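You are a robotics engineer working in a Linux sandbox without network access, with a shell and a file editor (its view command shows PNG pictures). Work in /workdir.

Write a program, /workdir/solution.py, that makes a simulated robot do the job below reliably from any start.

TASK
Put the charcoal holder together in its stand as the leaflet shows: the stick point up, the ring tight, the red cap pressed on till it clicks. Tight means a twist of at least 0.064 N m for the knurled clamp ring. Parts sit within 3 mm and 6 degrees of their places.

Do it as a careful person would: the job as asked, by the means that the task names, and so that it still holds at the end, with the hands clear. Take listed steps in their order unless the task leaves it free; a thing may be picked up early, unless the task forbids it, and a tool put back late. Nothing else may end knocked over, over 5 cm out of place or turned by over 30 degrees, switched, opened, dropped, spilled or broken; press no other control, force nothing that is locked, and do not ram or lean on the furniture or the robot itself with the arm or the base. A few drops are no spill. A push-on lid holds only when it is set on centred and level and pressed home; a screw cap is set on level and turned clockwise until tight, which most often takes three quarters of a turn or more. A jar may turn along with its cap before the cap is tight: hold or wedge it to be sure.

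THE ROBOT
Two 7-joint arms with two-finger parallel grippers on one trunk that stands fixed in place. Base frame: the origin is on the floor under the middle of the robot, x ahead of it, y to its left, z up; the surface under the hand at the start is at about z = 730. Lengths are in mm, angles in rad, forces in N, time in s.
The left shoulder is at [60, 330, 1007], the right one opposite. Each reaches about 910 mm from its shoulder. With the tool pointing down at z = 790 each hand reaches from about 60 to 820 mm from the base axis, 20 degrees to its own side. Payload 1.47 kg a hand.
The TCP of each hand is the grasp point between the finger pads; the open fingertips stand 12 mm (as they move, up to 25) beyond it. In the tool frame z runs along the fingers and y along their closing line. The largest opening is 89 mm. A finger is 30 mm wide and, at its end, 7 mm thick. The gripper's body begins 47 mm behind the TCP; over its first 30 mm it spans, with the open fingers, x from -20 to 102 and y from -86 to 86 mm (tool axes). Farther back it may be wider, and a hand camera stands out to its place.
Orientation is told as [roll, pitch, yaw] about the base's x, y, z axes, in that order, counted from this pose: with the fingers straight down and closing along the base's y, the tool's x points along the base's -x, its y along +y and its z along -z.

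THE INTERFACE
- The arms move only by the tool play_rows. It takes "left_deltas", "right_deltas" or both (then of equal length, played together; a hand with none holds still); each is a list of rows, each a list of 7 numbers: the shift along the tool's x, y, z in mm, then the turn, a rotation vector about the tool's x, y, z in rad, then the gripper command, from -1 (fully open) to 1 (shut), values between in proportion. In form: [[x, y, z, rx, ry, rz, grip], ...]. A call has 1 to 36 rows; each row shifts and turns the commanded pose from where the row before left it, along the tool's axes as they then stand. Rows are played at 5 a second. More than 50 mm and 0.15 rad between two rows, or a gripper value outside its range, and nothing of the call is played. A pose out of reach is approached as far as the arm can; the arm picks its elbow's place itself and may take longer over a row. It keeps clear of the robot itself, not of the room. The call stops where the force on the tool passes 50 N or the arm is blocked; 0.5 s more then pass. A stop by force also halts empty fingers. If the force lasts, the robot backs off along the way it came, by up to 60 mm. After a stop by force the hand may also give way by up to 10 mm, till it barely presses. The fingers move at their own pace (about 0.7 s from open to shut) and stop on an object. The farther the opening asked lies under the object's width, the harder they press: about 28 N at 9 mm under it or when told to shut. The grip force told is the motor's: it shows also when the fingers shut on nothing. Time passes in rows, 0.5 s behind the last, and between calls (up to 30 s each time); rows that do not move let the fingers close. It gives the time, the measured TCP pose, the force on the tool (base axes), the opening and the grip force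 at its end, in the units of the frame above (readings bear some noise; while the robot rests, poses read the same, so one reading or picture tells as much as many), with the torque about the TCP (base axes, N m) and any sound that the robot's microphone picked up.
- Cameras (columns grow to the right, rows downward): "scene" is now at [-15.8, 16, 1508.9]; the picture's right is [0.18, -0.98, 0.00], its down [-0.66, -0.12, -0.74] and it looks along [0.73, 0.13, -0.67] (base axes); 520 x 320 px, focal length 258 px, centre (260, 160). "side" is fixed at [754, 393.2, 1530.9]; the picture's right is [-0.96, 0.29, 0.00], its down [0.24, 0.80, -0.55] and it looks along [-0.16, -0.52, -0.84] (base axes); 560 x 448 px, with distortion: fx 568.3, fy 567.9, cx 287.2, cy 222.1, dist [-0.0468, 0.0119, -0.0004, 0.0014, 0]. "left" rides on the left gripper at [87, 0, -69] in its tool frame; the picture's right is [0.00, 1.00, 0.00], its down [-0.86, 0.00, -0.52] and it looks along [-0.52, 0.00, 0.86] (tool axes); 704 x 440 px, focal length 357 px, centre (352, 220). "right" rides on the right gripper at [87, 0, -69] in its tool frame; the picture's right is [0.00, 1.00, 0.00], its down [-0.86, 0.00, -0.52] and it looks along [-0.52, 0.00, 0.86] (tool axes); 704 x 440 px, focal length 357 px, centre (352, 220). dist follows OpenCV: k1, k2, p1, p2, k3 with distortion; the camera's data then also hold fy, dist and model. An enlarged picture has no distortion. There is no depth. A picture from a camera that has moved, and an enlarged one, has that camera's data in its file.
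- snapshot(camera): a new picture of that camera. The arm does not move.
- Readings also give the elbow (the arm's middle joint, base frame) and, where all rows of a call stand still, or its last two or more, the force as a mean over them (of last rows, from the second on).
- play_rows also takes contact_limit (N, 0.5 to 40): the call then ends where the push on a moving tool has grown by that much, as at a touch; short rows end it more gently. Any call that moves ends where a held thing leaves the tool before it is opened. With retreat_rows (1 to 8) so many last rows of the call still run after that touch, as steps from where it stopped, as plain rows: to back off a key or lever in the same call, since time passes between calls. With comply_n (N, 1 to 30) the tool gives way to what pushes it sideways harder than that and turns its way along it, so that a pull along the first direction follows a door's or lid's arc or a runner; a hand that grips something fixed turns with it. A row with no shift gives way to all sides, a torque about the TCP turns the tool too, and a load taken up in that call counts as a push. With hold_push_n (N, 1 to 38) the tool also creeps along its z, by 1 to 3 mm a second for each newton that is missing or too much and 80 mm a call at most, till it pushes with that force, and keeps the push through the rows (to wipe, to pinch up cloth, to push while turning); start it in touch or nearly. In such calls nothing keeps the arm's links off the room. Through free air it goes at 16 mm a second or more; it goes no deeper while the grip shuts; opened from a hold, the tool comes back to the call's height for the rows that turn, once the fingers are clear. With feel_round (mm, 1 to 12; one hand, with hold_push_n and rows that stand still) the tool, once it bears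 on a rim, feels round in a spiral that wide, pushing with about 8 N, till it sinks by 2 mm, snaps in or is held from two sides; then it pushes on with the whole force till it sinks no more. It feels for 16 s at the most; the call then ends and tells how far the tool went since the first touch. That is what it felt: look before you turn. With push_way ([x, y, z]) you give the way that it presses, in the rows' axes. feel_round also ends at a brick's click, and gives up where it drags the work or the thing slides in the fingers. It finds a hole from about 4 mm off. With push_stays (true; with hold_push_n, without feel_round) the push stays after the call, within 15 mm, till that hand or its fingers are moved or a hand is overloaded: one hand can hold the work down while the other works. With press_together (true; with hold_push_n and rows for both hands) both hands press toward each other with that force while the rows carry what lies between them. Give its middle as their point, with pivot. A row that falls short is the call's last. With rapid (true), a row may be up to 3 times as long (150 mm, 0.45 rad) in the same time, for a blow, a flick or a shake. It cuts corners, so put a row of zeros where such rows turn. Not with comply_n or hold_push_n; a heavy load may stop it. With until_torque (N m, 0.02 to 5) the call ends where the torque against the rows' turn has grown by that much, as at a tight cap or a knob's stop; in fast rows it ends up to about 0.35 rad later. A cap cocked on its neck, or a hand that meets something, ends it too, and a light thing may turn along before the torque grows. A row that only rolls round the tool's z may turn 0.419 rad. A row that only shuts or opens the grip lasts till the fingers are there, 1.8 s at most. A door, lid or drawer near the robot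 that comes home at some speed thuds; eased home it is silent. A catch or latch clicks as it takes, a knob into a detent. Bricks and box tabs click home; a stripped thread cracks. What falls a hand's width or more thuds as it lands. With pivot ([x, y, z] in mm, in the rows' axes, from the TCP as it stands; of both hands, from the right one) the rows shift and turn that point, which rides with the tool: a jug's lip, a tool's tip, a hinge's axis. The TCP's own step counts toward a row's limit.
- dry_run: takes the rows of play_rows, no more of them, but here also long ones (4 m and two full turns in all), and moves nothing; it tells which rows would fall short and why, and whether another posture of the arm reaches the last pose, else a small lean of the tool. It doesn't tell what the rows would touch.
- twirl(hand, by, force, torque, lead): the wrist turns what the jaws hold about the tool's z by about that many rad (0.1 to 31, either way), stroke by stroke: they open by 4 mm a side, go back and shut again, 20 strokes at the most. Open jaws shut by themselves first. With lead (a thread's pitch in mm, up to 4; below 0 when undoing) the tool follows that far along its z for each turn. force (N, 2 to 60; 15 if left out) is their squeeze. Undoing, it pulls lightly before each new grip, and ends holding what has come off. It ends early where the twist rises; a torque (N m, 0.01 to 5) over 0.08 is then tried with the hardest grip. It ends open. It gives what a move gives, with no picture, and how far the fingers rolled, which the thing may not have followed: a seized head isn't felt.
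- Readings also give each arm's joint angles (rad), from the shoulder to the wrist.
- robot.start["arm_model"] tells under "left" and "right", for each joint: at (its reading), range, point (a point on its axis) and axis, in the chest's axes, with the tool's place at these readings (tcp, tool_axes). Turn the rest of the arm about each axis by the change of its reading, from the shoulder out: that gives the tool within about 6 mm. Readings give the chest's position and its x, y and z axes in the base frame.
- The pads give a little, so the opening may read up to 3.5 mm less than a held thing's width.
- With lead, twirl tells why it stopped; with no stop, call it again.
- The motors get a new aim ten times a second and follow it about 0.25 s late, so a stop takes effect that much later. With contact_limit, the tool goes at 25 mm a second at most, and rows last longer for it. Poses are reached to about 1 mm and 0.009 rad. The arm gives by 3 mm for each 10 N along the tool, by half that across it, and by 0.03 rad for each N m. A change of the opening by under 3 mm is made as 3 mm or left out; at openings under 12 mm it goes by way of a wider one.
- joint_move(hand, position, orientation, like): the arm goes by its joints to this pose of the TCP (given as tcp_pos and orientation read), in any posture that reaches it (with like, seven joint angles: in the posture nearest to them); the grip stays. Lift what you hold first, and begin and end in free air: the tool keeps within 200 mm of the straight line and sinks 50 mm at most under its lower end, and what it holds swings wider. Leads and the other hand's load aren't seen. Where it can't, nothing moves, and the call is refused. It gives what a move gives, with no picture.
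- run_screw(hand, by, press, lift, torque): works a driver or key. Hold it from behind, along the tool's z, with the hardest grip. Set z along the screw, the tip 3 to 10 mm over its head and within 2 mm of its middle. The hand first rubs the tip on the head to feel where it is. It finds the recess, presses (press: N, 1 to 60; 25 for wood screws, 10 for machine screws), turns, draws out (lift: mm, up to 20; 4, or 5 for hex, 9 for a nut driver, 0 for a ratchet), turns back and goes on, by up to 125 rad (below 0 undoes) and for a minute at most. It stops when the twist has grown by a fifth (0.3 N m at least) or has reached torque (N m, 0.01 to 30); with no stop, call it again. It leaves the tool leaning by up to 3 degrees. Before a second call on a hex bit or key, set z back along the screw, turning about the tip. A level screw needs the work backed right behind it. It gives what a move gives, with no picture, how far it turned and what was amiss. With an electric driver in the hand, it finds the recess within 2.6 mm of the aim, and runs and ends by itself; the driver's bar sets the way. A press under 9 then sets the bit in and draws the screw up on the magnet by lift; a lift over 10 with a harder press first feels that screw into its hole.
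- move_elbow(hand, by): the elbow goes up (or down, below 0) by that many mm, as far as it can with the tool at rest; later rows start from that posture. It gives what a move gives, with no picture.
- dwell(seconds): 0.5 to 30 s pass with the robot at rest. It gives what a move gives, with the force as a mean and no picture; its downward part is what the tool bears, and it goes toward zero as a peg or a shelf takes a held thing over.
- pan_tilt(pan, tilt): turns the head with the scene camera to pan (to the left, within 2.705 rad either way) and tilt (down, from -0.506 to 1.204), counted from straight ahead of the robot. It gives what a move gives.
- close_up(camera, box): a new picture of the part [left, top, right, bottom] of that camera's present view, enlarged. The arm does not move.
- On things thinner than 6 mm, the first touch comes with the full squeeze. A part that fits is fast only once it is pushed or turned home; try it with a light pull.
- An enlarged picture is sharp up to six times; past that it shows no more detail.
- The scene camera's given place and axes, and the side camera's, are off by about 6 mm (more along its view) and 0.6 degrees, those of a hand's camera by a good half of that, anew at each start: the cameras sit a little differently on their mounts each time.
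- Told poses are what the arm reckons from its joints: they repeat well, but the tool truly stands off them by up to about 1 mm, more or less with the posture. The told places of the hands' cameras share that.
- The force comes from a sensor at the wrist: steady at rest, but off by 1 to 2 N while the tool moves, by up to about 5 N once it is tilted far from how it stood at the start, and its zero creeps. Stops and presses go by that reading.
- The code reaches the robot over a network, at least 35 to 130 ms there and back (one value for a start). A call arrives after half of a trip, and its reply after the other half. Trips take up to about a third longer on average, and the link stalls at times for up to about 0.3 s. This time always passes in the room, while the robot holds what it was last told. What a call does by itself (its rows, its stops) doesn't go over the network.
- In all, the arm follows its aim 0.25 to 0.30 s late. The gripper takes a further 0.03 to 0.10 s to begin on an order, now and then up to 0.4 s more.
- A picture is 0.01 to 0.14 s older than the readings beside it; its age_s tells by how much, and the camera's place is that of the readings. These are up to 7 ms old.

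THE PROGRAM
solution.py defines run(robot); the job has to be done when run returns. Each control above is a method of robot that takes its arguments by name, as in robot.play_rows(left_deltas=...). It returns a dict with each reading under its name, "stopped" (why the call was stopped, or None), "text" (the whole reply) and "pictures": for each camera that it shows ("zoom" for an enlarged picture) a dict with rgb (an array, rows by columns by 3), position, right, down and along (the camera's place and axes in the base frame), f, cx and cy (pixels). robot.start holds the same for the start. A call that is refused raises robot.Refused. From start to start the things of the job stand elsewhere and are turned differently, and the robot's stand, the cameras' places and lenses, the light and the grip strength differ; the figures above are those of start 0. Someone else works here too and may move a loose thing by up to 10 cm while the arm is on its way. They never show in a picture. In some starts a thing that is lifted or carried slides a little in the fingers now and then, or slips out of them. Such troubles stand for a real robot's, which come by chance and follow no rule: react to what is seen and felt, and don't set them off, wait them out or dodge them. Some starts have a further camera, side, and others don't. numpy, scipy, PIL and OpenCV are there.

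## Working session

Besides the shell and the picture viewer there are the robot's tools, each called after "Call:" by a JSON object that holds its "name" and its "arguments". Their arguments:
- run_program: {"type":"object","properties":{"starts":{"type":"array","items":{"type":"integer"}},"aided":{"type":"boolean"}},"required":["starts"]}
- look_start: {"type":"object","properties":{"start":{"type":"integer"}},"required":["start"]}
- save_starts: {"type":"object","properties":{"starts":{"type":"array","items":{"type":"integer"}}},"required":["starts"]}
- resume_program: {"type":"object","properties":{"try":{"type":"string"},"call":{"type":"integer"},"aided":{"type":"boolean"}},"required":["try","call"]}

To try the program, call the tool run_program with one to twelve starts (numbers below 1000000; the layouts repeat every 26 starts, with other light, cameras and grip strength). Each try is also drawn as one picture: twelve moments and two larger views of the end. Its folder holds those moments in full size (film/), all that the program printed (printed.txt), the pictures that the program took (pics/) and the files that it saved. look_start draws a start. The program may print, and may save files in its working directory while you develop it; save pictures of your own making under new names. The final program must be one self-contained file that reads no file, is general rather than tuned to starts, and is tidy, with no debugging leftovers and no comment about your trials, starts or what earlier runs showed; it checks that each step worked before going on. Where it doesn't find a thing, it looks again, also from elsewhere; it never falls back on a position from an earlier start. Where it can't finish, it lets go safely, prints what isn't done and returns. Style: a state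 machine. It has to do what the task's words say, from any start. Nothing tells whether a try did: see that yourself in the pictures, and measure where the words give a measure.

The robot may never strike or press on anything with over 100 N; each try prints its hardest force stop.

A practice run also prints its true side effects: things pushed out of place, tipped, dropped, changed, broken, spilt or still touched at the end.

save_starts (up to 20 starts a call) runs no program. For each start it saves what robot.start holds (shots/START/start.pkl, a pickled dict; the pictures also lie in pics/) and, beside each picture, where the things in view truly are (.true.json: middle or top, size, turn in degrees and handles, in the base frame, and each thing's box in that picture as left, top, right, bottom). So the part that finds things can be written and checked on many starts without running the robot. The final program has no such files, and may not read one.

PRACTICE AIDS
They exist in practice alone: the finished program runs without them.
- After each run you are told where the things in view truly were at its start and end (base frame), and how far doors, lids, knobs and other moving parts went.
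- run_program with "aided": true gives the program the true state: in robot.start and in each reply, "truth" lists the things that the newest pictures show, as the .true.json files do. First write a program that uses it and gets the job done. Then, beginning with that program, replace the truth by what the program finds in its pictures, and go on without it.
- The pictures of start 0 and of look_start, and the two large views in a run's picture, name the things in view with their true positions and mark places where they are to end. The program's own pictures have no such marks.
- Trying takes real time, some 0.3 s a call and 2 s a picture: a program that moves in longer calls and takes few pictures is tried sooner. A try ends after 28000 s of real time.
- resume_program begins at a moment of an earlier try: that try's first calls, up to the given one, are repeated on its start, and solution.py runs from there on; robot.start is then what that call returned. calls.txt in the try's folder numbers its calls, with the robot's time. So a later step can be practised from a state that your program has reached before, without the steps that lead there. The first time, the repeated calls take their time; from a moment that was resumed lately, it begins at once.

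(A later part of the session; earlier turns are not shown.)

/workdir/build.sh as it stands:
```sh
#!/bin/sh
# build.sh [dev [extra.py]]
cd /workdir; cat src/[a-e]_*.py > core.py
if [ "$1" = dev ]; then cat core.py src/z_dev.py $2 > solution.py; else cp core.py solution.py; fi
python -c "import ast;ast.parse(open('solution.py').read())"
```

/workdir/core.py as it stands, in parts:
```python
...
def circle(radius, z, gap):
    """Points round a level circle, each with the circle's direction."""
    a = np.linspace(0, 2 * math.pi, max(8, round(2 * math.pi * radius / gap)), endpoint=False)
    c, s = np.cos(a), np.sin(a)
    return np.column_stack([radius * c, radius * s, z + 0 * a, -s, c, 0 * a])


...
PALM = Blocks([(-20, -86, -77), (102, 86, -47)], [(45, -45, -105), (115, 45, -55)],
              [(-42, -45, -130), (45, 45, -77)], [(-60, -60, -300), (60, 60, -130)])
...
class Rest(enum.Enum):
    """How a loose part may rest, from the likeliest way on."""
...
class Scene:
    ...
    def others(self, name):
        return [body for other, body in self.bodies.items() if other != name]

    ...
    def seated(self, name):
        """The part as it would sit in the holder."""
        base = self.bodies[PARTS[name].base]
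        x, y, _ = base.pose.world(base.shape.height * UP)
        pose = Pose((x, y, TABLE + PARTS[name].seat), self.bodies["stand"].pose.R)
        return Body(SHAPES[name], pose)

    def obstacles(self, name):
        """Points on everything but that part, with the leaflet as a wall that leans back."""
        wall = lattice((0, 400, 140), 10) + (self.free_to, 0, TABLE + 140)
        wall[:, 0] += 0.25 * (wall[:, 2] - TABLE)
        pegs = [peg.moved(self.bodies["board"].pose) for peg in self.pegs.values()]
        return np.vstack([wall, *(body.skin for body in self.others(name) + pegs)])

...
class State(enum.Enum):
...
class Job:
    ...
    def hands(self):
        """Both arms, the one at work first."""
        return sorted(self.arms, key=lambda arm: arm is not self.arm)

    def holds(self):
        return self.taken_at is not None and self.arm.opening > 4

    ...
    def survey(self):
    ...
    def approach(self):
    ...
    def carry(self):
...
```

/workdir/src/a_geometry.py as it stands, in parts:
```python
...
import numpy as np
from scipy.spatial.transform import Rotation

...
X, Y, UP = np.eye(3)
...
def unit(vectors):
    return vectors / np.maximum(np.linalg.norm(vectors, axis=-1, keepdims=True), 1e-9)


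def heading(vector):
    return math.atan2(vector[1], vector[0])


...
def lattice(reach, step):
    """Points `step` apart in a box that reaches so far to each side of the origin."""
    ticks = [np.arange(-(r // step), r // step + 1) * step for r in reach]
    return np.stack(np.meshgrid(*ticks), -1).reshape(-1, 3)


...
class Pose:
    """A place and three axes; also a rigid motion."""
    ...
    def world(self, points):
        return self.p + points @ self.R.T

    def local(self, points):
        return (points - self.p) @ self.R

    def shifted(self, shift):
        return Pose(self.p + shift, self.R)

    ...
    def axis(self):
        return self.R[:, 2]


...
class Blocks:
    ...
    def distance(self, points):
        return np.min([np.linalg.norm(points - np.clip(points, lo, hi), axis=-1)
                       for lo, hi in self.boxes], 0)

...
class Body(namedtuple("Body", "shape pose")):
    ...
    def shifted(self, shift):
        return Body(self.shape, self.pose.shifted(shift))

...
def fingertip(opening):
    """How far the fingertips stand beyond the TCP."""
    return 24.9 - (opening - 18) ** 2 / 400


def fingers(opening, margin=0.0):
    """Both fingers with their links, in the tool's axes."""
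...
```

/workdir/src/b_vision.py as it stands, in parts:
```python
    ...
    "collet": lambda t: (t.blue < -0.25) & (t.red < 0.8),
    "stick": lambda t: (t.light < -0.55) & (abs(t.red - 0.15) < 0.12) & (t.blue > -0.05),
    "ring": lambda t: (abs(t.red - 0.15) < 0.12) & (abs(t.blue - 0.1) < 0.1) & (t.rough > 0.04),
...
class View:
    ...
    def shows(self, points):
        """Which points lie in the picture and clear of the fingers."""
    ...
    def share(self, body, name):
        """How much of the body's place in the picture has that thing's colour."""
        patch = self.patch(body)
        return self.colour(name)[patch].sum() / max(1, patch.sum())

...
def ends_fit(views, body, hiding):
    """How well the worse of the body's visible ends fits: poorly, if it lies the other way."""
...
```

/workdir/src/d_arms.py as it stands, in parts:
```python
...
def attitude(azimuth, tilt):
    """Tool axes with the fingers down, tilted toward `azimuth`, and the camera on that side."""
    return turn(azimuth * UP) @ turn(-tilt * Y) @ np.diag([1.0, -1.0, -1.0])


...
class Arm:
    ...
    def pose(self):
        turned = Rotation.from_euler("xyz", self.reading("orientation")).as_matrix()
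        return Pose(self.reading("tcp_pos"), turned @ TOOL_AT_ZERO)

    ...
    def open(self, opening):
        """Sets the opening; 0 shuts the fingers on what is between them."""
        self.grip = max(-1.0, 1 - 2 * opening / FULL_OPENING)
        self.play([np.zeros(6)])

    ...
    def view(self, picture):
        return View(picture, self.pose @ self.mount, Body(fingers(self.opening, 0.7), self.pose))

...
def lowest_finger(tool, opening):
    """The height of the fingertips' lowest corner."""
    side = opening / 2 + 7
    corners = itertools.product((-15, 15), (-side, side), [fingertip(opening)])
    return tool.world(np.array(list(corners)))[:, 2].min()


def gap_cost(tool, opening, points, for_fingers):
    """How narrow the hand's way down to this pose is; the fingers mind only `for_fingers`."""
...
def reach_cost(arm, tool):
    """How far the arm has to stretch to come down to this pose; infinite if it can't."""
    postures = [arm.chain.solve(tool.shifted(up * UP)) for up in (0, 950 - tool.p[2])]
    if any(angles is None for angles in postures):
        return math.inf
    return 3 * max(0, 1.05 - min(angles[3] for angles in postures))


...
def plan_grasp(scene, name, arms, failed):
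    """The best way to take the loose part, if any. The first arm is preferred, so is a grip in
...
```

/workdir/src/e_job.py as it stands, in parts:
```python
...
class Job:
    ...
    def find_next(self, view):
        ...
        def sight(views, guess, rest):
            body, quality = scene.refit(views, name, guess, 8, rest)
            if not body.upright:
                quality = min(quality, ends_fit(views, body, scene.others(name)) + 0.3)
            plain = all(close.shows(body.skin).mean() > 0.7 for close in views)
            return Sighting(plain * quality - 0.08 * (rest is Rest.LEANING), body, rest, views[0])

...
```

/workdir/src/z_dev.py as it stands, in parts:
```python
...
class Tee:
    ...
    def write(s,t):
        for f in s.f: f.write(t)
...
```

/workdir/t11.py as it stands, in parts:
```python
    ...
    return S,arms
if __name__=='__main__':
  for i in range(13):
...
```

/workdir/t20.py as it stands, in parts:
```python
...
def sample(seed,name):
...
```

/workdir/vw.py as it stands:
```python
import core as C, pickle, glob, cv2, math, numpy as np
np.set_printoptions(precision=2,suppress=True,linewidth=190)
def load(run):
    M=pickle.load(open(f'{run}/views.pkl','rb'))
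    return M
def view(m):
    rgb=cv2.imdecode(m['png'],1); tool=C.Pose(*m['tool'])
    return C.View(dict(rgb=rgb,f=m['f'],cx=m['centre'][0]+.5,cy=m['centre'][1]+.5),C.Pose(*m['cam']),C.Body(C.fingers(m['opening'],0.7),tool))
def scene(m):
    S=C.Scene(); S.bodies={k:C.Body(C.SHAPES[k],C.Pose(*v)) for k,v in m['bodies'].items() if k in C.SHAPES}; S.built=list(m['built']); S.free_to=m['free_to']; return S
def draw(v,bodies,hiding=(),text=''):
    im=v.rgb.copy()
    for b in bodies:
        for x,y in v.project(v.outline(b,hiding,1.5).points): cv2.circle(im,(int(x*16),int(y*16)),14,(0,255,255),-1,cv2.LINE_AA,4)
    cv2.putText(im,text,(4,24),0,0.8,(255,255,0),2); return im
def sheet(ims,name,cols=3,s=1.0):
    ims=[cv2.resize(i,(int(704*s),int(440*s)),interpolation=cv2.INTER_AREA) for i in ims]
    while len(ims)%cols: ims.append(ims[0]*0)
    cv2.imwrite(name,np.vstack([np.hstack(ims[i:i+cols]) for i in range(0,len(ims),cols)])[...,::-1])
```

```bash
cd /workdir && grep -B3 "held thing left" runs/02[1-9]*/log.txt runs/03*/log.txt | grep -v FIT | cut -c1-210 | head -90
```

```text
runs/022_start11/log.txt-191 play_rows left_deltas=1 -> [730.5, -62.1, 780.6] F[0.5, 0.4, -0.4] T[-0.04, -0.01, -0.04] w22.0/24.1 q[ 0.5  1.   0.   1.3 -0.   0.3 -0. ] t343.6
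runs/022_start11/log.txt-192 play_rows left_deltas=5 -> [729.6, -61.7, 800.7] F[0.0, 0.4, -0.6] T[-0.05, -0.07, -0.03] w22.0/24.1 q[ 0.5  1.   0.   1.3 -0.   0.3 -0. ] t345.3
runs/022_start11/log.txt-== carry cap left 354
runs/022_start11/log.txt:193 play_rows left_deltas=5 -> [730.2, -62.7, 898.3] F[-0.4, 0.7, -0.4] T[-0.08, -0.11, -0.01] w0.0/16.6 q[ 0.5  0.8  0.1  1.3 -0.   0.5 -0. ] t346.9 STOP stopped in row 4 (left hand): 
--
runs/022_start5/log.txt-23 play_rows left_deltas=1 -> [679.0, -91.3, 812.1] F[0.1, -0.1, 0.2] T[0.04, -0.02, 0.01] w20.0/27.7 q[ 0.4  0.9  0.3  1.4  0.2  0.4 -0.7] t34.5
runs/022_start5/log.txt-24 play_rows left_deltas=5 -> [679.6, -91.1, 831.7] F[-0.1, -0.1, -0.3] T[0.0, -0.03, 0.0] w20.0/27.5 q[ 0.4  0.9  0.3  1.4  0.2  0.4 -0.7] t36.2
runs/022_start5/log.txt-== carry barrel left 32
runs/022_start5/log.txt:25 play_rows left_deltas=3 -> [678.9, -91.0, 916.1] F[0.0, -0.2, -0.1] T[0.02, -0.02, 0.0] w0.0/22.9 q[ 0.4  0.7  0.3  1.4  0.2  0.6 -0.7] t37.4 STOP stopped in row 3 (left hand): the he
--
runs/022_start6/log.txt-132 play_rows left_deltas=1 -> [563.8, -164.5, 779.5] F[-0.2, -0.8, 0.1] T[0.09, -0.04, 0.08] w26.5/28.3 q[ 0.8  0.8  0.   1.7 -0.   0.1  0. ] t177.0
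runs/022_start6/log.txt-133 play_rows left_deltas=4 -> [563.8, -164.3, 799.7] F[0.1, -0.9, -0.1] T[0.1, -0.02, 0.06] w26.5/28.0 q[ 0.8  0.7  0.   1.7 -0.   0.1  0. ] t178.4
runs/022_start6/log.txt-== carry ring left 176
runs/022_start6/log.txt:134 play_rows left_deltas=5 -> [563.7, -164.1, 927.0] F[0.0, -0.8, 0.1] T[0.1, -0.02, 0.06] w0.0/22.4 q[ 0.8  0.5  0.   1.7 -0.   0.4  0. ] t180.4 STOP stopped in row 5 (left hand): the 
--
runs/025_start30/log.txt-22 play_rows left_deltas=12 contact_limit=5 -> [679.0, -40.6, 812.3] F[0.4, -0.1, -0.2] T[-0.01, 0.05, -0.02] w40.2/0.0 q[ 0.3  0.8  0.3  1.6  0.3  0.4 -0.8] t32.1
runs/025_start30/log.txt-23 play_rows left_deltas=1 -> [679.0, -40.6, 812.3] F[0.1, 0.0, -0.3] T[-0.02, 0.03, -0.02] w19.9/26.8 q[ 0.3  0.8  0.3  1.6  0.3  0.4 -0.8] t33.3
runs/025_start30/log.txt-24 play_rows left_deltas=4 -> [679.2, -40.8, 832.4] F[0.5, -0.4, -0.4] T[0.04, 0.07, -0.01] w19.9/27.2 q[ 0.3  0.8  0.3  1.6  0.3  0.4 -0.8] t34.8
runs/025_start30/log.txt:25 play_rows left_deltas=3 -> [679.3, -39.8, 917.1] F[0.0, -0.3, -0.5] T[0.02, -0.01, 0.01] w0.0/19.9 q[ 0.2  0.6  0.3  1.5  0.2  0.6 -0.8] t36.0 STOP stopped in row 3 (left hand): the 
--
runs/025_start30/log.txt-591 play_rows left_deltas=1 -> [457.9, -28.4, 756.1] F[-0.3, -0.5, -0.5] T[0.07, -0.03, 0.01] w8.0/27.0 q[ 0.7  0.5  0.   2.  -0.   0.6 -0.8] t867.9
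runs/025_start30/log.txt-592 play_rows left_deltas=4 -> [457.6, -28.4, 776.4] F[-0.4, -0.5, -0.4] T[0.07, -0.04, 0.01] w8.0/26.9 q[ 0.7  0.5  0.   2.  -0.   0.7 -0.8] t869.3
runs/025_start30/log.txt-== carry stick left 935
runs/025_start30/log.txt:593 play_rows left_deltas=4 -> [458.5, -28.7, 885.4] F[-0.2, -0.9, -0.5] T[0.11, -0.01, 0.01] w0.0/21.6 q[ 0.7  0.3  0.   1.9 -0.   0.9 -0.8] t870.9 STOP stopped in row 4 (left hand): t
--
runs/025_start30/log.txt-== survey stick left 981
runs/025_start30/log.txt-626 play_rows left_deltas=1 -> [689.7, 288.6, 962.4] F[-0.6, -0.6, -0.2] T[-0.05, 0.0, 0.13] w7.7/26.7 q[-0.3  0.7 -0.1  1.6  1.6  1.6 -2.3] t928.3
runs/025_start30/log.txt-627 play_rows left_deltas=5 -> [689.8, 289.5, 1102.5] F[-0.5, -0.4, -0.8] T[-0.11, -0.03, 0.11] w7.7/26.8 q[-0.3  0.5 -0.1  1.6  1.6  1.6 -2.1] t930.0
runs/025_start30/log.txt:628 play_rows left_deltas=15 contact_limit=8 -> [617.0, 411.0, 1019.6] F[0.0, -0.9, -0.2] T[0.09, 0.0, 0.08] w0.0/22.1 q[-0.1 -0.1 -0.1  2.2  0.6  0.5 -0.7] t937.1 STOP stopped in row 1
--
runs/028_start28/log.txt-209 play_rows left_deltas=1 -> [547.0, 54.9, 758.3] F[0.0, 0.0, 1.7] T[0.0, 0.03, 0.01] w15.6/24.0 q[ 0.6  0.6 -0.   2.  -0.1  0.6 -2.2] t362.0
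runs/028_start28/log.txt-210 play_rows left_deltas=5 -> [547.0, 54.3, 777.6] F[-0.1, -0.4, -0.6] T[0.05, -0.02, 0.01] w15.6/24.1 q[ 0.5  0.5 -0.   2.  -0.1  0.6 -2.2] t363.6
runs/028_start28/log.txt-== carry collet left 344
runs/028_start28/log.txt:211 play_rows left_deltas=4 -> [546.8, 54.9, 874.4] F[-0.2, -0.5, -0.5] T[0.07, -0.03, 0.01] w0.0/19.2 q[ 0.5  0.3  0.   1.9 -0.1  0.8 -2.2] t365.0 STOP stopped in row 4 (left hand): th
--
runs/028_start28/log.txt-422 play_rows right_deltas=1 -> [459.5, -29.3, 755.1] F[-0.4, -0.3, 0.3] T[0.07, -0.1, -0.01] w7.6/24.3 q[ 0.7  0.4 -0.   2.1  0.   0.6  2.2] t702.2
runs/028_start28/log.txt-423 play_rows right_deltas=5 -> [459.6, -29.5, 775.3] F[-0.6, -0.3, -0.1] T[0.04, -0.1, 0.0] w7.6/24.0 q[ 0.7  0.4 -0.   2.1  0.   0.6  2.2] t703.8
runs/028_start28/log.txt-== carry stick right 631
runs/028_start28/log.txt:424 play_rows right_deltas=4 -> [459.8, -29.0, 856.0] F[-1.1, -0.7, 0.3] T[0.08, -0.16, 0.0] w0.0/17.2 q[ 0.7  0.2 -0.   2.1  0.   0.8  2.2] t704.9 STOP stopped in row 3 (right hand): t
--
runs/029_start78/log.txt-190 play_rows left_deltas=1 -> [729.1, -64.3, 780.3] F[0.0, 0.1, 0.4] T[-0.01, 0.03, 0.0] w22.0/28.1 q[ 0.5  1.   0.   1.3 -0.   0.3  0. ] t333.8
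runs/029_start78/log.txt-191 play_rows left_deltas=5 -> [729.5, -64.4, 800.5] F[0.4, 0.1, 0.0] T[-0.01, 0.07, -0.03] w22.0/27.7 q[ 0.5  1.   0.   1.3 -0.   0.3  0. ] t335.3
runs/029_start78/log.txt-== carry cap left 353
runs/029_start78/log.txt:192 play_rows left_deltas=5 -> [729.4, -64.7, 926.1] F[0.3, 0.2, -0.4] T[-0.04, 0.03, -0.03] w0.0/22.8 q[ 0.5  0.8  0.   1.3 -0.   0.5  0. ] t336.9 STOP stopped in row 5 (left hand): th
--
runs/030_start32/log.txt-== set_down stick left 268
runs/030_start32/log.txt-184 play_rows left_deltas=6 -> [581.1, -63.0, 962.0] F[0.1, -0.1, -0.1] T[0.02, 0.0, 0.02] w8.0/25.7 q[ 0.6  0.7  0.   1.1 -0.   1.4 -0.1] t274.9
runs/030_start32/log.txt-185 joint_move hand=left -> [410.0, -24.8, 962.6] F[0.3, 0.1, 0.0] T[-0.02, 0.04, 0.01] w8.0/26.0 q[ 0.9  0.1 -0.1  1.9  0.   1.1  2.4] t278.5
runs/030_start32/log.txt:186 play_rows left_deltas=9 -> [409.4, -25.3, 782.8] F[0.2, 0.0, 0.0] T[0.0, 0.02, 0.01] w0.0/20.6 q[ 0.8  0.4 -0.   2.1  0.   0.6  2.4] t281.3 STOP stopped in row 9 (left hand): the he
```

```bash
cd /workdir && cat t11.py | head -30; cat > t39.py <<'E'
from t20 import *
A=[(9,'barrel')]+[(s,'collet') for s in (4,6,9,15,17,19,23,25,27,28,31,38)]+[(s,'stick') for s in (11,19,21,24,31,36,38)]+[(s,'ring') for s in (2,31,38,39)]+[(s,'cap') for s in (11,16,20,28,31,38,39)]
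def sketch(S,name,text,extra=()):
    im=np.full((330,400,3),255,np.uint8); B=S.bodies['board'].middle
    px=lambda P:np.column_stack([250-(P[:,1]-B[1])*1.0,170-(P[:,0]-B[0])*1.0]).astype(int)
    P=S.obstacles(name); P=P[(P[:,2]<850)]; P=P[np.argsort(P[:,2])]
    for (x,y),z in zip(px(P),P[:,2]): g=int(max(0,220-(z-730)*2.2)); cv2.circle(im,(x,y),2,(g,g,g),-1)
    for x,y in px(S.bodies[name].skin): cv2.circle(im,(x,y),1,(0,0,255),-1)
    for Q,c in extra:
        for x,y in px(Q): cv2.circle(im,(x,y),1,c,-1)
    cv2.putText(im,f"{text} x{B[0]:.0f}",(4,322),0,0.55,(200,0,0),1); cv2.rectangle(im,(0,0),(399,329),(0,0,0)); return im
def grid(ims,name,cols=6,s=0.8):
    while len(ims)%cols: ims.append(ims[0]*0)
    cv2.imwrite(name,cv2.resize(np.vstack([np.hstack(ims[i:i+cols]) for i in range(0,len(ims),cols)]),None,fx=s,fy=s,interpolation=cv2.INTER_AREA))
if __name__=='__main__':
    grid([sketch(sample(s,n)[0],n,f"{n} {s}") for s,n in A],'o.jpg',7,0.7)
E
python t39.py
```

```text
import core as C, pickle, json, math, time, numpy as np
np.set_printoptions(precision=2,suppress=True,linewidth=170)
class R: pass
import glob
def allT(i):
    T=[]
    for k in (i,i+26,i+52):
        for f in glob.glob(f'shots/{k}/pics/*.true.json'):
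            t=json.load(open(f)); T+=t['things'] if isinstance(t,dict) else t
    return T
def setup(i):
    r=R(); r.start=pickle.load(open(f'shots/{i}/start.pkl','rb')); T=allT(i)
    T={t['name'].split()[-1]:t for t in T}; S=C.Scene(); L=C.Link(r); arms=[C.Arm(L,s) for s in ('left','right')]
    for n in C.SHAPES:
        t=T[n]; S.bodies[n]=C.Body(C.SHAPES[n],C.Pose([*t['centre'][:2],t['foot_top_z'][0]],C.turn(math.radians(t['yaw']+90*(n=='board'))*C.UP)))
    S.free_to=T['board']['centre'][0]+135
    return S,arms
if __name__=='__main__':
  for i in range(13):
    
    try: S,arms=setup(i)
    except KeyError as e: print(i,e); continue
    o=[]; t=time.time()
    for n in C.PARTS:
        g=C.plan_grasp(S,n,arms)
        if g is None: o.append(n+' NONE')
        else:
            tool=S.bodies[n].pose@g.hold.inverse()
            o.append(f"{n[:3]} {g.arm.side[0]} t{math.acos(-tool.axis[2]):.2f} o{g.opening:.0f} a{C.heading(tool.axis)-g.arm.azimuth(tool.p):+.1f}/{C.heading(g.place.axis)-g.arm.azimuth(g.place.p):+.1f}")
        S.bodies[n]=S.seated(n); S.built.append(n)
```

View /workdir/o.jpg

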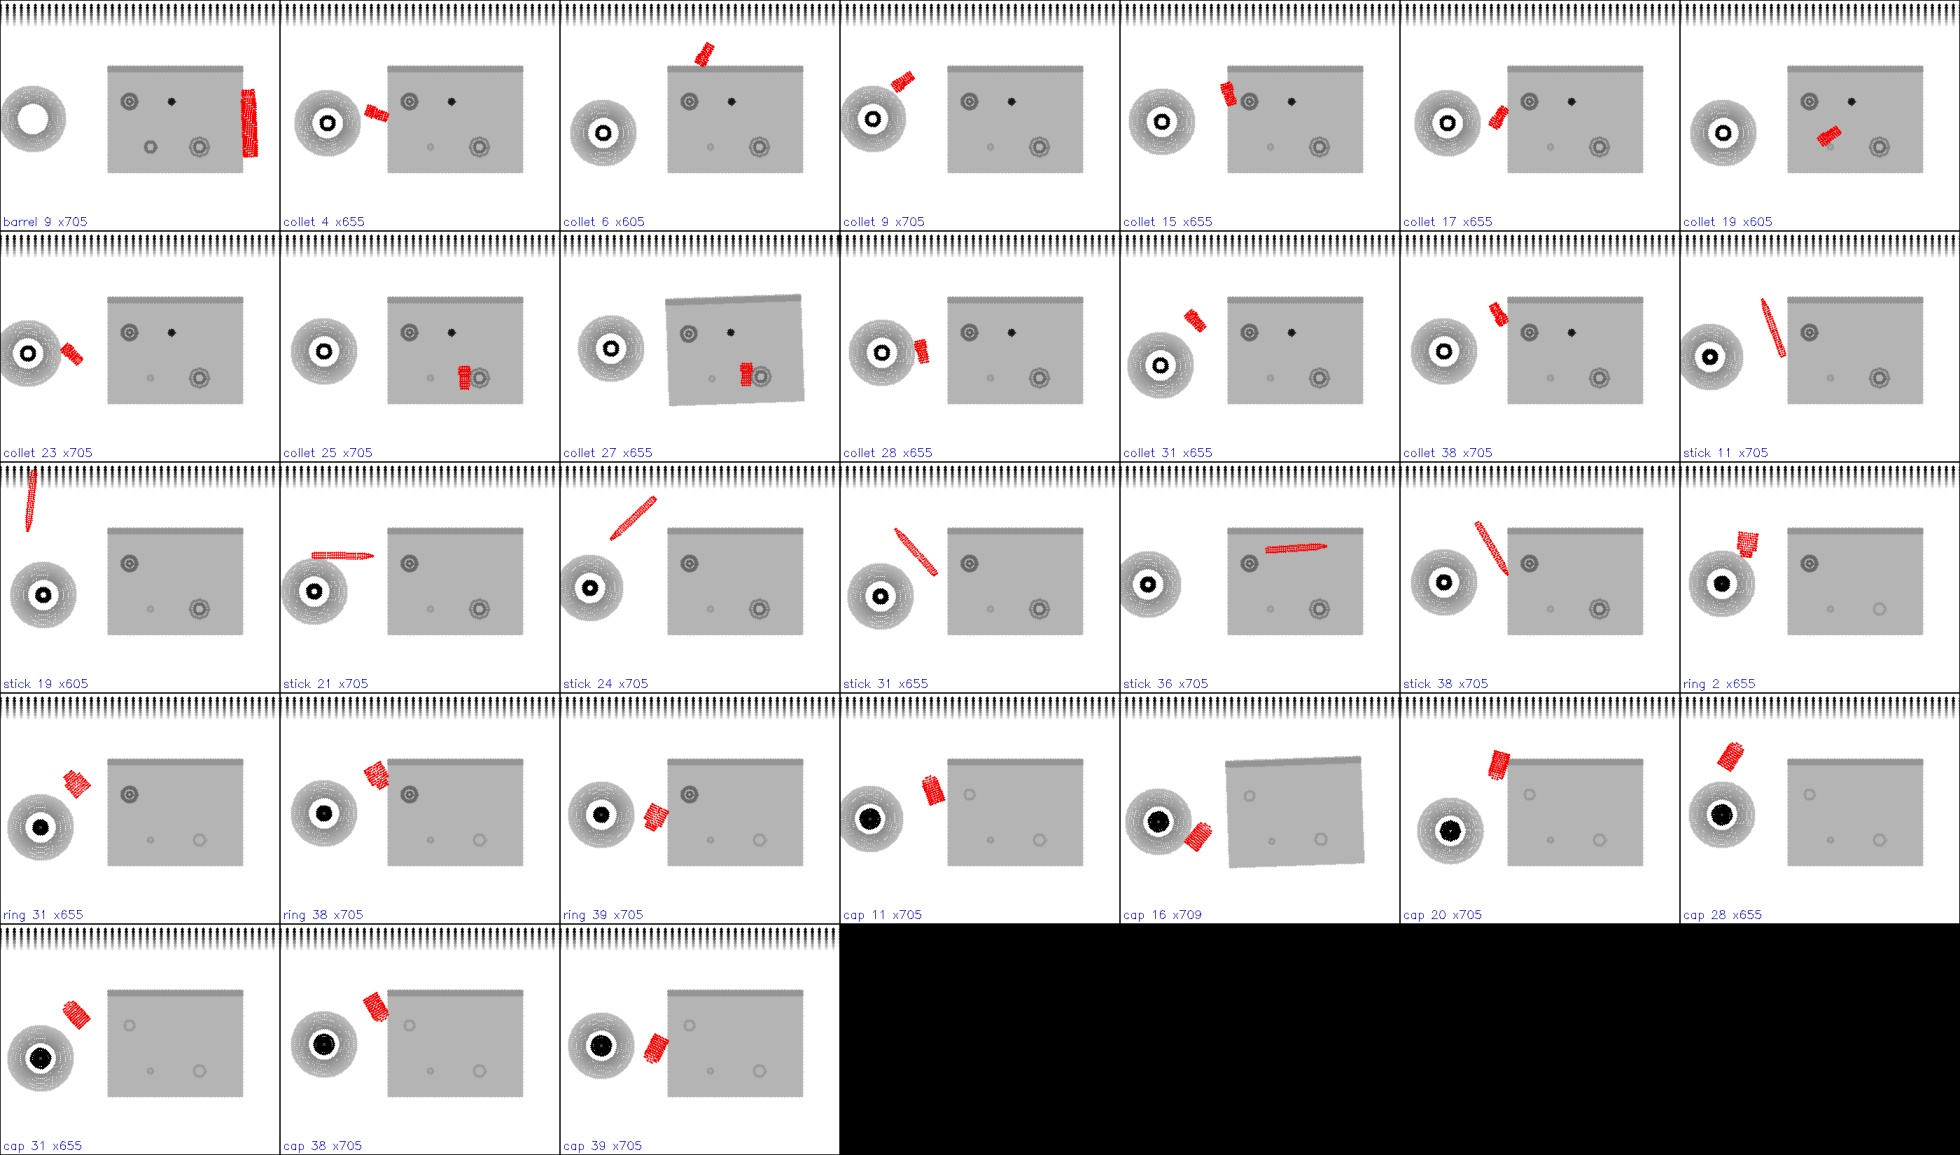

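```bash
cd /workdir && cp -r src tmp/src_030 && python - <<'E'
import re
def sub(f,a,b):
    s=open(f).read(); assert s.count(a)==1,(f,a,s.count(a)); open(f,'w').write(s.replace(a,b))
sub('src/b_vision.py','(t.light < -0.55) & (abs(t.red - 0.15) < 0.12) & (t.blue > -0.05)','(t.light < -0.55) & (abs(t.red - 0.17) < 0.1) & (t.blue > 0.02)')
sub('src/e_job.py','''            if not body.upright:
                quality = min(quality, ends_fit(views, body, scene.others(name)) + 0.3)
            plain = all(close.shows(body.skin).mean() > 0.7 for close in views)
''','''            if rest is not Rest.IN_PLACE:
                quality = min(quality, 2 * ends_fit(views, body, scene.others(name)) - 0.3)
            quality *= min(1, view.share(body, name) / 0.4)
            plain = all(close.shows(body.skin).mean() > 0.7 for close in views)
''')
sub('src/a_geometry.py','from scipy.spatial.transform','from scipy.spatial import KDTree\nfrom scipy.spatial.transform')
s=open('src/d_arms.py').read().rstrip('\n')+'''


def roomier(body, points):
    """Level shifts that bring a lying part to where a hand has more room, the best first."""
    shape = body.shape
    spine = body.pose.world(np.outer(np.linspace(shape.radius, shape.height - shape.radius, 9), UP))
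    beside, tall = (KDTree(points[points[:, 2] > body.bottom + z, :2]) for z in (5, 65))

    def gap(shift):
        return beside.query((spine + shift)[:, :2])[0].min() - shape.radius

    def room(shift):
        middle = body.middle + shift
        return min(25, gap(shift)) + 0.3 * min(130, tall.query(middle[:2])[0]) - 0.1 * middle[0]

    found = []
    for way in circle(1, 0, 0.26)[:, :3]:
        for length in range(5, 125, 5):
            if gap(length * way) < min(0, gap(0)) - 3:
                break
            if length % 20 == 0:
                found.append((room(0) - room(length * way) + 0.05 * length, length * way))
    return [shift for cost, shift in sorted(found, key=cheapest) if cost < -1]


def plan_nudge(scene, name, arms):
    """A stroke of the shut fingers that pushes the part to such a place, if there is one: the
    arm, the tool's first pose and its shift."""
    body, points = scene.bodies[name], scene.obstacles(name)
    floor = scene.floor(body.middle)
    beside = points[:, 2] > floor + 2
    for shift, tilt, quarter in itertools.product(roomier(body, points), (0, 0.3, 0.55, 0.8), range(4)):
        if scene.floor(body.middle + shift) != floor:
            continue
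        way, axes = unit(shift), attitude(heading(shift) + quarter * math.pi / 2, tilt)
        tool = Pose(body.middle - fingertip(0) * axes[:, 2], axes)
        tool, back = tool.shifted((floor + 2 - lowest_finger(tool, 0)) * UP), 0
        while any(fingers(0).distance(tool.shifted(up * UP - back * way).local(body.skin)).min() < 4
                  for up in (0, 10, 20)):
            back += 2
        start, stroke = tool.shifted(-back * way), shift + 4 * way
        path = [start.shifted(share * stroke) for share in np.linspace(0, 1, 7)]
        if all(gap_cost(pose, 0, points, beside) < 1.5 for pose in path):
            for arm in arms:
                if reach_cost(arm, path[0]) + reach_cost(arm, path[-1]) < math.inf:
                    return arm, start, stroke
    return None


'''
open('src/d_arms.py','w').write(s)
E
./build.sh; cat > t40.py <<'E'
from t39 import *
def one2(a):
    seed,name=a; S,arms=sample(seed,name); log=[]; ex=[]; t=time.time(); first=S.bodies[name]
    for k in range(4):
        if C.plan_grasp(S,name,arms,[]): log.append('GRASP'); break
        t=time.time(); n=C.plan_nudge(S,name,arms)
        if not n: log.append(f'stuck({len(C.roomier(S.bodies[name],S.obstacles(name)))}) {time.time()-t:.0f}s'); break
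        arm,start,stroke=n; S.bodies[name]=S.bodies[name].shifted(stroke-4*C.unit(stroke)); ex.append((S.bodies[name].skin,(0,160,0)))
        ex.append((start.world(C.lattice((15,7,0),1)+C.fingertip(0)*C.UP),(255,0,0)))
        log.append(f"{arm.side[0]} {stroke[:2].round()} tilt{math.acos(-start.axis[2]):.1f} cam{math.degrees(C.heading(start.R@C.X)):.0f} {time.time()-t:.0f}s")
    S.bodies[name]=first; print(name,seed,' | '.join(log),flush=True)
    return sketch(S,name,f"{name} {seed} {log[-1][:5]}",ex)
if __name__=='__main__':
    with Pool(2) as p: grid(p.map(one2,A,1),'o.jpg',7,0.7)
E
export OMP_NUM_THREADS=1 OPENBLAS_NUM_THREADS=1; time python t40.py
```

```text
collet 4 stuck(24) 1s
collet 6 stuck(16) 1s
collet 9 stuck(42) 2s
collet 15 GRASP
collet 17 stuck(27) 1s
collet 19 l [-32.  55.] tilt0.3 cam-60 0s | GRASP
collet 23 r [-120.   32.] tilt0.5 cam75 1s | GRASP
barrel 9 r [-124.    0.] tilt0.8 cam90 5s | GRASP
collet 25 stuck(44) 1s
collet 27 stuck(44) 1s
collet 31 l [23. -6.] tilt0.5 cam75 0s | stuck(0) 0s
collet 28 stuck(43) 3s
collet 38 stuck(24) 1s
stick 11 stuck(23) 1s
stick 19 stuck(61) 3s
stick 24 stuck(8) 0s
stick 21 stuck(44) 3s
stick 31 l [21. 12.] tilt0.0 cam-60 0s | stuck(0) 0s
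stick 38 stuck(49) 2s
stick 36 stuck(30) 1s
ring 2 stuck(39) 2s
ring 38 stuck(27) 2s
ring 39 stuck(27) 2s
cap 11 stuck(26) 2s
cap 16 r [-124.    0.] tilt0.8 cam90 0s | GRASP
cap 28 stuck(8) 0s
cap 20 stuck(32) 2s
cap 38 stuck(22) 1s
cap 31 r [24.  0.] tilt0.8 cam90 0s | GRASP
cap 39 stuck(28) 2smultiprocessing.pool.RemoteTraceback: 
"""
Traceback (most recent call last):
  File "/workdir/t40.py", line 10, in one2
    log.append(f"{arm.side[0]} {stroke[:2].round()} tilt{math.acos(-start.axis[2]):.1f} cam{math.degrees(C.heading(start.R@C.X)):.0f} {time.time()-t:.0f}s")
                                                         ~~~~~~~~~^^^^^^^^^^^^^^^^
ValueError: math domain error
"""

The above exception was the direct cause of the following exception:

Traceback (most recent call last):
  File "/workdir/t40.py", line 14, in <module>
    with Pool(2) as p: grid(p.map(one2,A,1),'o.jpg',7,0.7)
                            ~~~~~^^^^^^^^^^
ValueError: math domain error

real	1m8.198s
user	2m11.068s
sys	0m1.022s
```

```bash
cd /workdir && cat > t41.py <<'E'
from t39 import *
import itertools
from collections import Counter
UP=C.UP
def why(S,name,tool):
    out=set()
    groups={'leaf':S.obstacles(name)[:len(C.lattice((0,400,140),10))],'board':S.bodies['board'].skin,'stand':S.bodies['stand'].skin}
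    for n in C.PARTS:
        if n!=name: groups['holder' if n in S.built else n]=np.vstack([groups.get('holder',np.zeros((0,3))) if n in S.built else np.zeros((0,3)),S.bodies[n].skin])
    fl=S.floor(S.bodies[name].middle)
    for g,P in groups.items():
        P=P[P[:,2]>fl+2]
        if not len(P): continue
        for up in (0,15,40):
            L=tool.shifted(up*UP).local(P)
            if C.fingers(0).distance(L).min()<2: out.add('F'+g)
            if C.PALM.distance(L).min()<2: out.add('P'+g)
    return out
def one2(a):
    seed,name=a; S,arms=sample(seed,name); body=S.bodies[name]; floor=S.floor(body.middle); cnt=Counter()
    ways={tuple(C.unit(s).round(3)):s for s in C.roomier(body,S.obstacles(name))[::-1]}
    for shift in ways.values():
      for tilt,q in itertools.product((0,.3,.55,.8),range(4)):
        way,axes=C.unit(shift),C.attitude(C.heading(shift)+q*math.pi/2,tilt)
        tool=C.Pose(body.middle-C.fingertip(0)*axes[:,2],axes); tool,back=tool.shifted((floor+2-C.lowest_finger(tool,0))*UP),0
        while any(C.fingers(0).distance(tool.shifted(up*UP-back*way).local(body.skin)).min()<4 for up in (0,10,20)): back+=2
        st=tool.shifted(-back*way); w=why(S,name,st)
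        if min(C.reach_cost(a,st) for a in arms)==math.inf: w.add('reach')
        cnt['+'.join(sorted(w)) or 'OK']+=1
    print(name,seed,[(k,v) for k,v in cnt.most_common() if k.count('+')<1],flush=True)
with Pool(2) as p: p.map(one2,A,1)
E
export OMP_NUM_THREADS=1 OPENBLAS_NUM_THREADS=1; time python t41.py
```

```text
collet 4 [('Fboard', 7), ('Pholder', 3)]
barrel 9 [('Fboard', 60), ('OK', 1)]
collet 6 [('Pstick', 1), ('Pleaf', 1)]
collet 15 [('Fcap', 27), ('Fboard', 4), ('Pholder', 3), ('Pleaf', 2), ('OK', 2)]
collet 17 [('Fboard', 9)]
collet 9 [('Pholder', 16), ('reach', 4), ('OK', 2), ('Fstand', 2), ('Pleaf', 1)]
collet 19 [('OK', 153), ('Pstick', 44), ('Pholder', 11), ('Fstick', 10), ('reach', 5), ('Fring', 3)]
collet 23 [('Pholder', 22), ('OK', 15), ('Fstand', 11), ('reach', 8), ('Pcap', 2), ('Pstick', 1)]
collet 25 [('Fring', 88), ('OK', 24), ('Pstick', 6), ('Fstick', 3), ('reach', 2)]
collet 27 [('Fring', 92), ('OK', 18), ('Pstick', 6), ('Fstick', 4), ('reach', 1)]
collet 31 [('Pholder', 7), ('OK', 3), ('reach', 1), ('Pcap', 1)]
collet 28 [('Pholder', 19), ('Fstand', 14), ('OK', 13), ('Pcap', 1), ('Pstick', 1), ('Pleaf', 1), ('Fcap', 1)]
collet 38 [('Fboard', 4)]
stick 11 [('Fboard', 18), ('Pholder', 1), ('OK', 1)]
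stick 19 [('Pleaf', 8), ('Pholder', 2)]
stick 21 [('Pholder', 10), ('reach', 5), ('Fstand', 1), ('OK', 1), ('Fcap', 1)]
stick 24 [('Pleaf', 8), ('Pholder', 3), ('OK', 2), ('Fboard', 1)]
stick 31 [('Pholder', 12), ('Fboard', 4), ('OK', 4), ('Fcap', 1), ('Fstand', 1), ('Pcap', 1)]
stick 36 [('Fboard', 28), ('Fcap', 1)]
ring 2 [('Pholder', 20), ('Pleaf', 3), ('Fstand', 2), ('OK', 1), ('reach', 1)]
stick 38 [('Pholder', 17), ('reach', 3), ('Fboard', 2), ('Pleaf', 2), ('OK', 1), ('Pcap', 1)]
ring 31 [('Pholder', 23), ('OK', 4), ('Fboard', 2), ('Pcap', 1)]
ring 39 [('Fboard', 8), ('Pholder', 4), ('reach', 1)]
ring 38 [('Fboard', 2)]
cap 11 [('Fboard', 37), ('Pholder', 2), ('reach', 1), ('OK', 1)]
cap 16 [('Pholder', 21), ('OK', 10), ('reach', 6), ('Fboard', 2), ('Fstand', 2)]
cap 28 [('Pholder', 9), ('Pleaf', 5)]
cap 20 [('Fboard', 19), ('reach', 1), ('Pholder', 1)]
cap 31 [('Pholder', 20), ('OK', 6), ('reach', 1), ('Fstand', 1)]
cap 39 [('Fboard', 16), ('Pholder', 6), ('reach', 2)]
cap 38 [('Fboard', 22)]
real	2m17.290s
user	4m25.354s
sys	0m0.268s
```

```bash
cd /workdir && cat > x_rain.py <<'E'

def setup(job,rec):
    import random
    rnd=random.Random(int(abs(rec.start['right_tcp_pos'][1]*1000+rec.start['left_tcp_pos'][0]*10))+SEED)
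    dropped=set(); carry=job.carry; approach=job.approach; survey=job.survey; out=[]
    def dropping():
        name,arm=job.part,job.arm
        dropped.add(name)
        if job.holds():
            arm.shift(rnd.uniform(45,105)*UP); arm.open(arm.opening+10); arm.open(0)
            print('INJECTED drop',name,file=rec.log)
        return carry()
    def skip(found):
        name,S=job.part,job.scene; t=rec.truth[name]
        if found:
            b=S.bodies[name]; g=plan_grasp(S,name,job.hands(),[])
            print('RESULT',name,'err',round(np.linalg.norm(b.middle-t['centre']),1),'tilt',round(math.degrees(b.tilt)),t['tilt'],'at',S.bodies['board'].pose.local(b.middle),'looks',job.failed_looks,'PLAN' if g else 'NOPLAN')
            out.append(dict(name=name,bodies={k:(b.pose.p,b.pose.R) for k,b in S.bodies.items()},pegs={k:(b.pose.p,b.pose.R) for k,b in S.pegs.items()},built=list(S.built),free_to=S.free_to,plan=bool(g),truth=dict(t)))
            pickle.dump(out,open('rain.pkl','wb'))
        else: print('RESULT',name,'NOT FOUND',t)
        S.bodies[name]=S.seated(name); S.built.append(name); job.finished.append(name); job.hold=None; job.failed_looks=0
        return State.CLEAR if name=='cap' else State.APPROACH
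    def approaching():
        return skip(True) if job.part in dropped else approach()
    def surveying():
        job.hold=None
        return skip(False) if job.part in dropped and job.failed_looks>=4 else survey()
    job.carry=dropping; job.approach=approaching; job.survey=surveying
SEED=0
E
./build.sh dev x_rain.py
```

```text
(no output)
```

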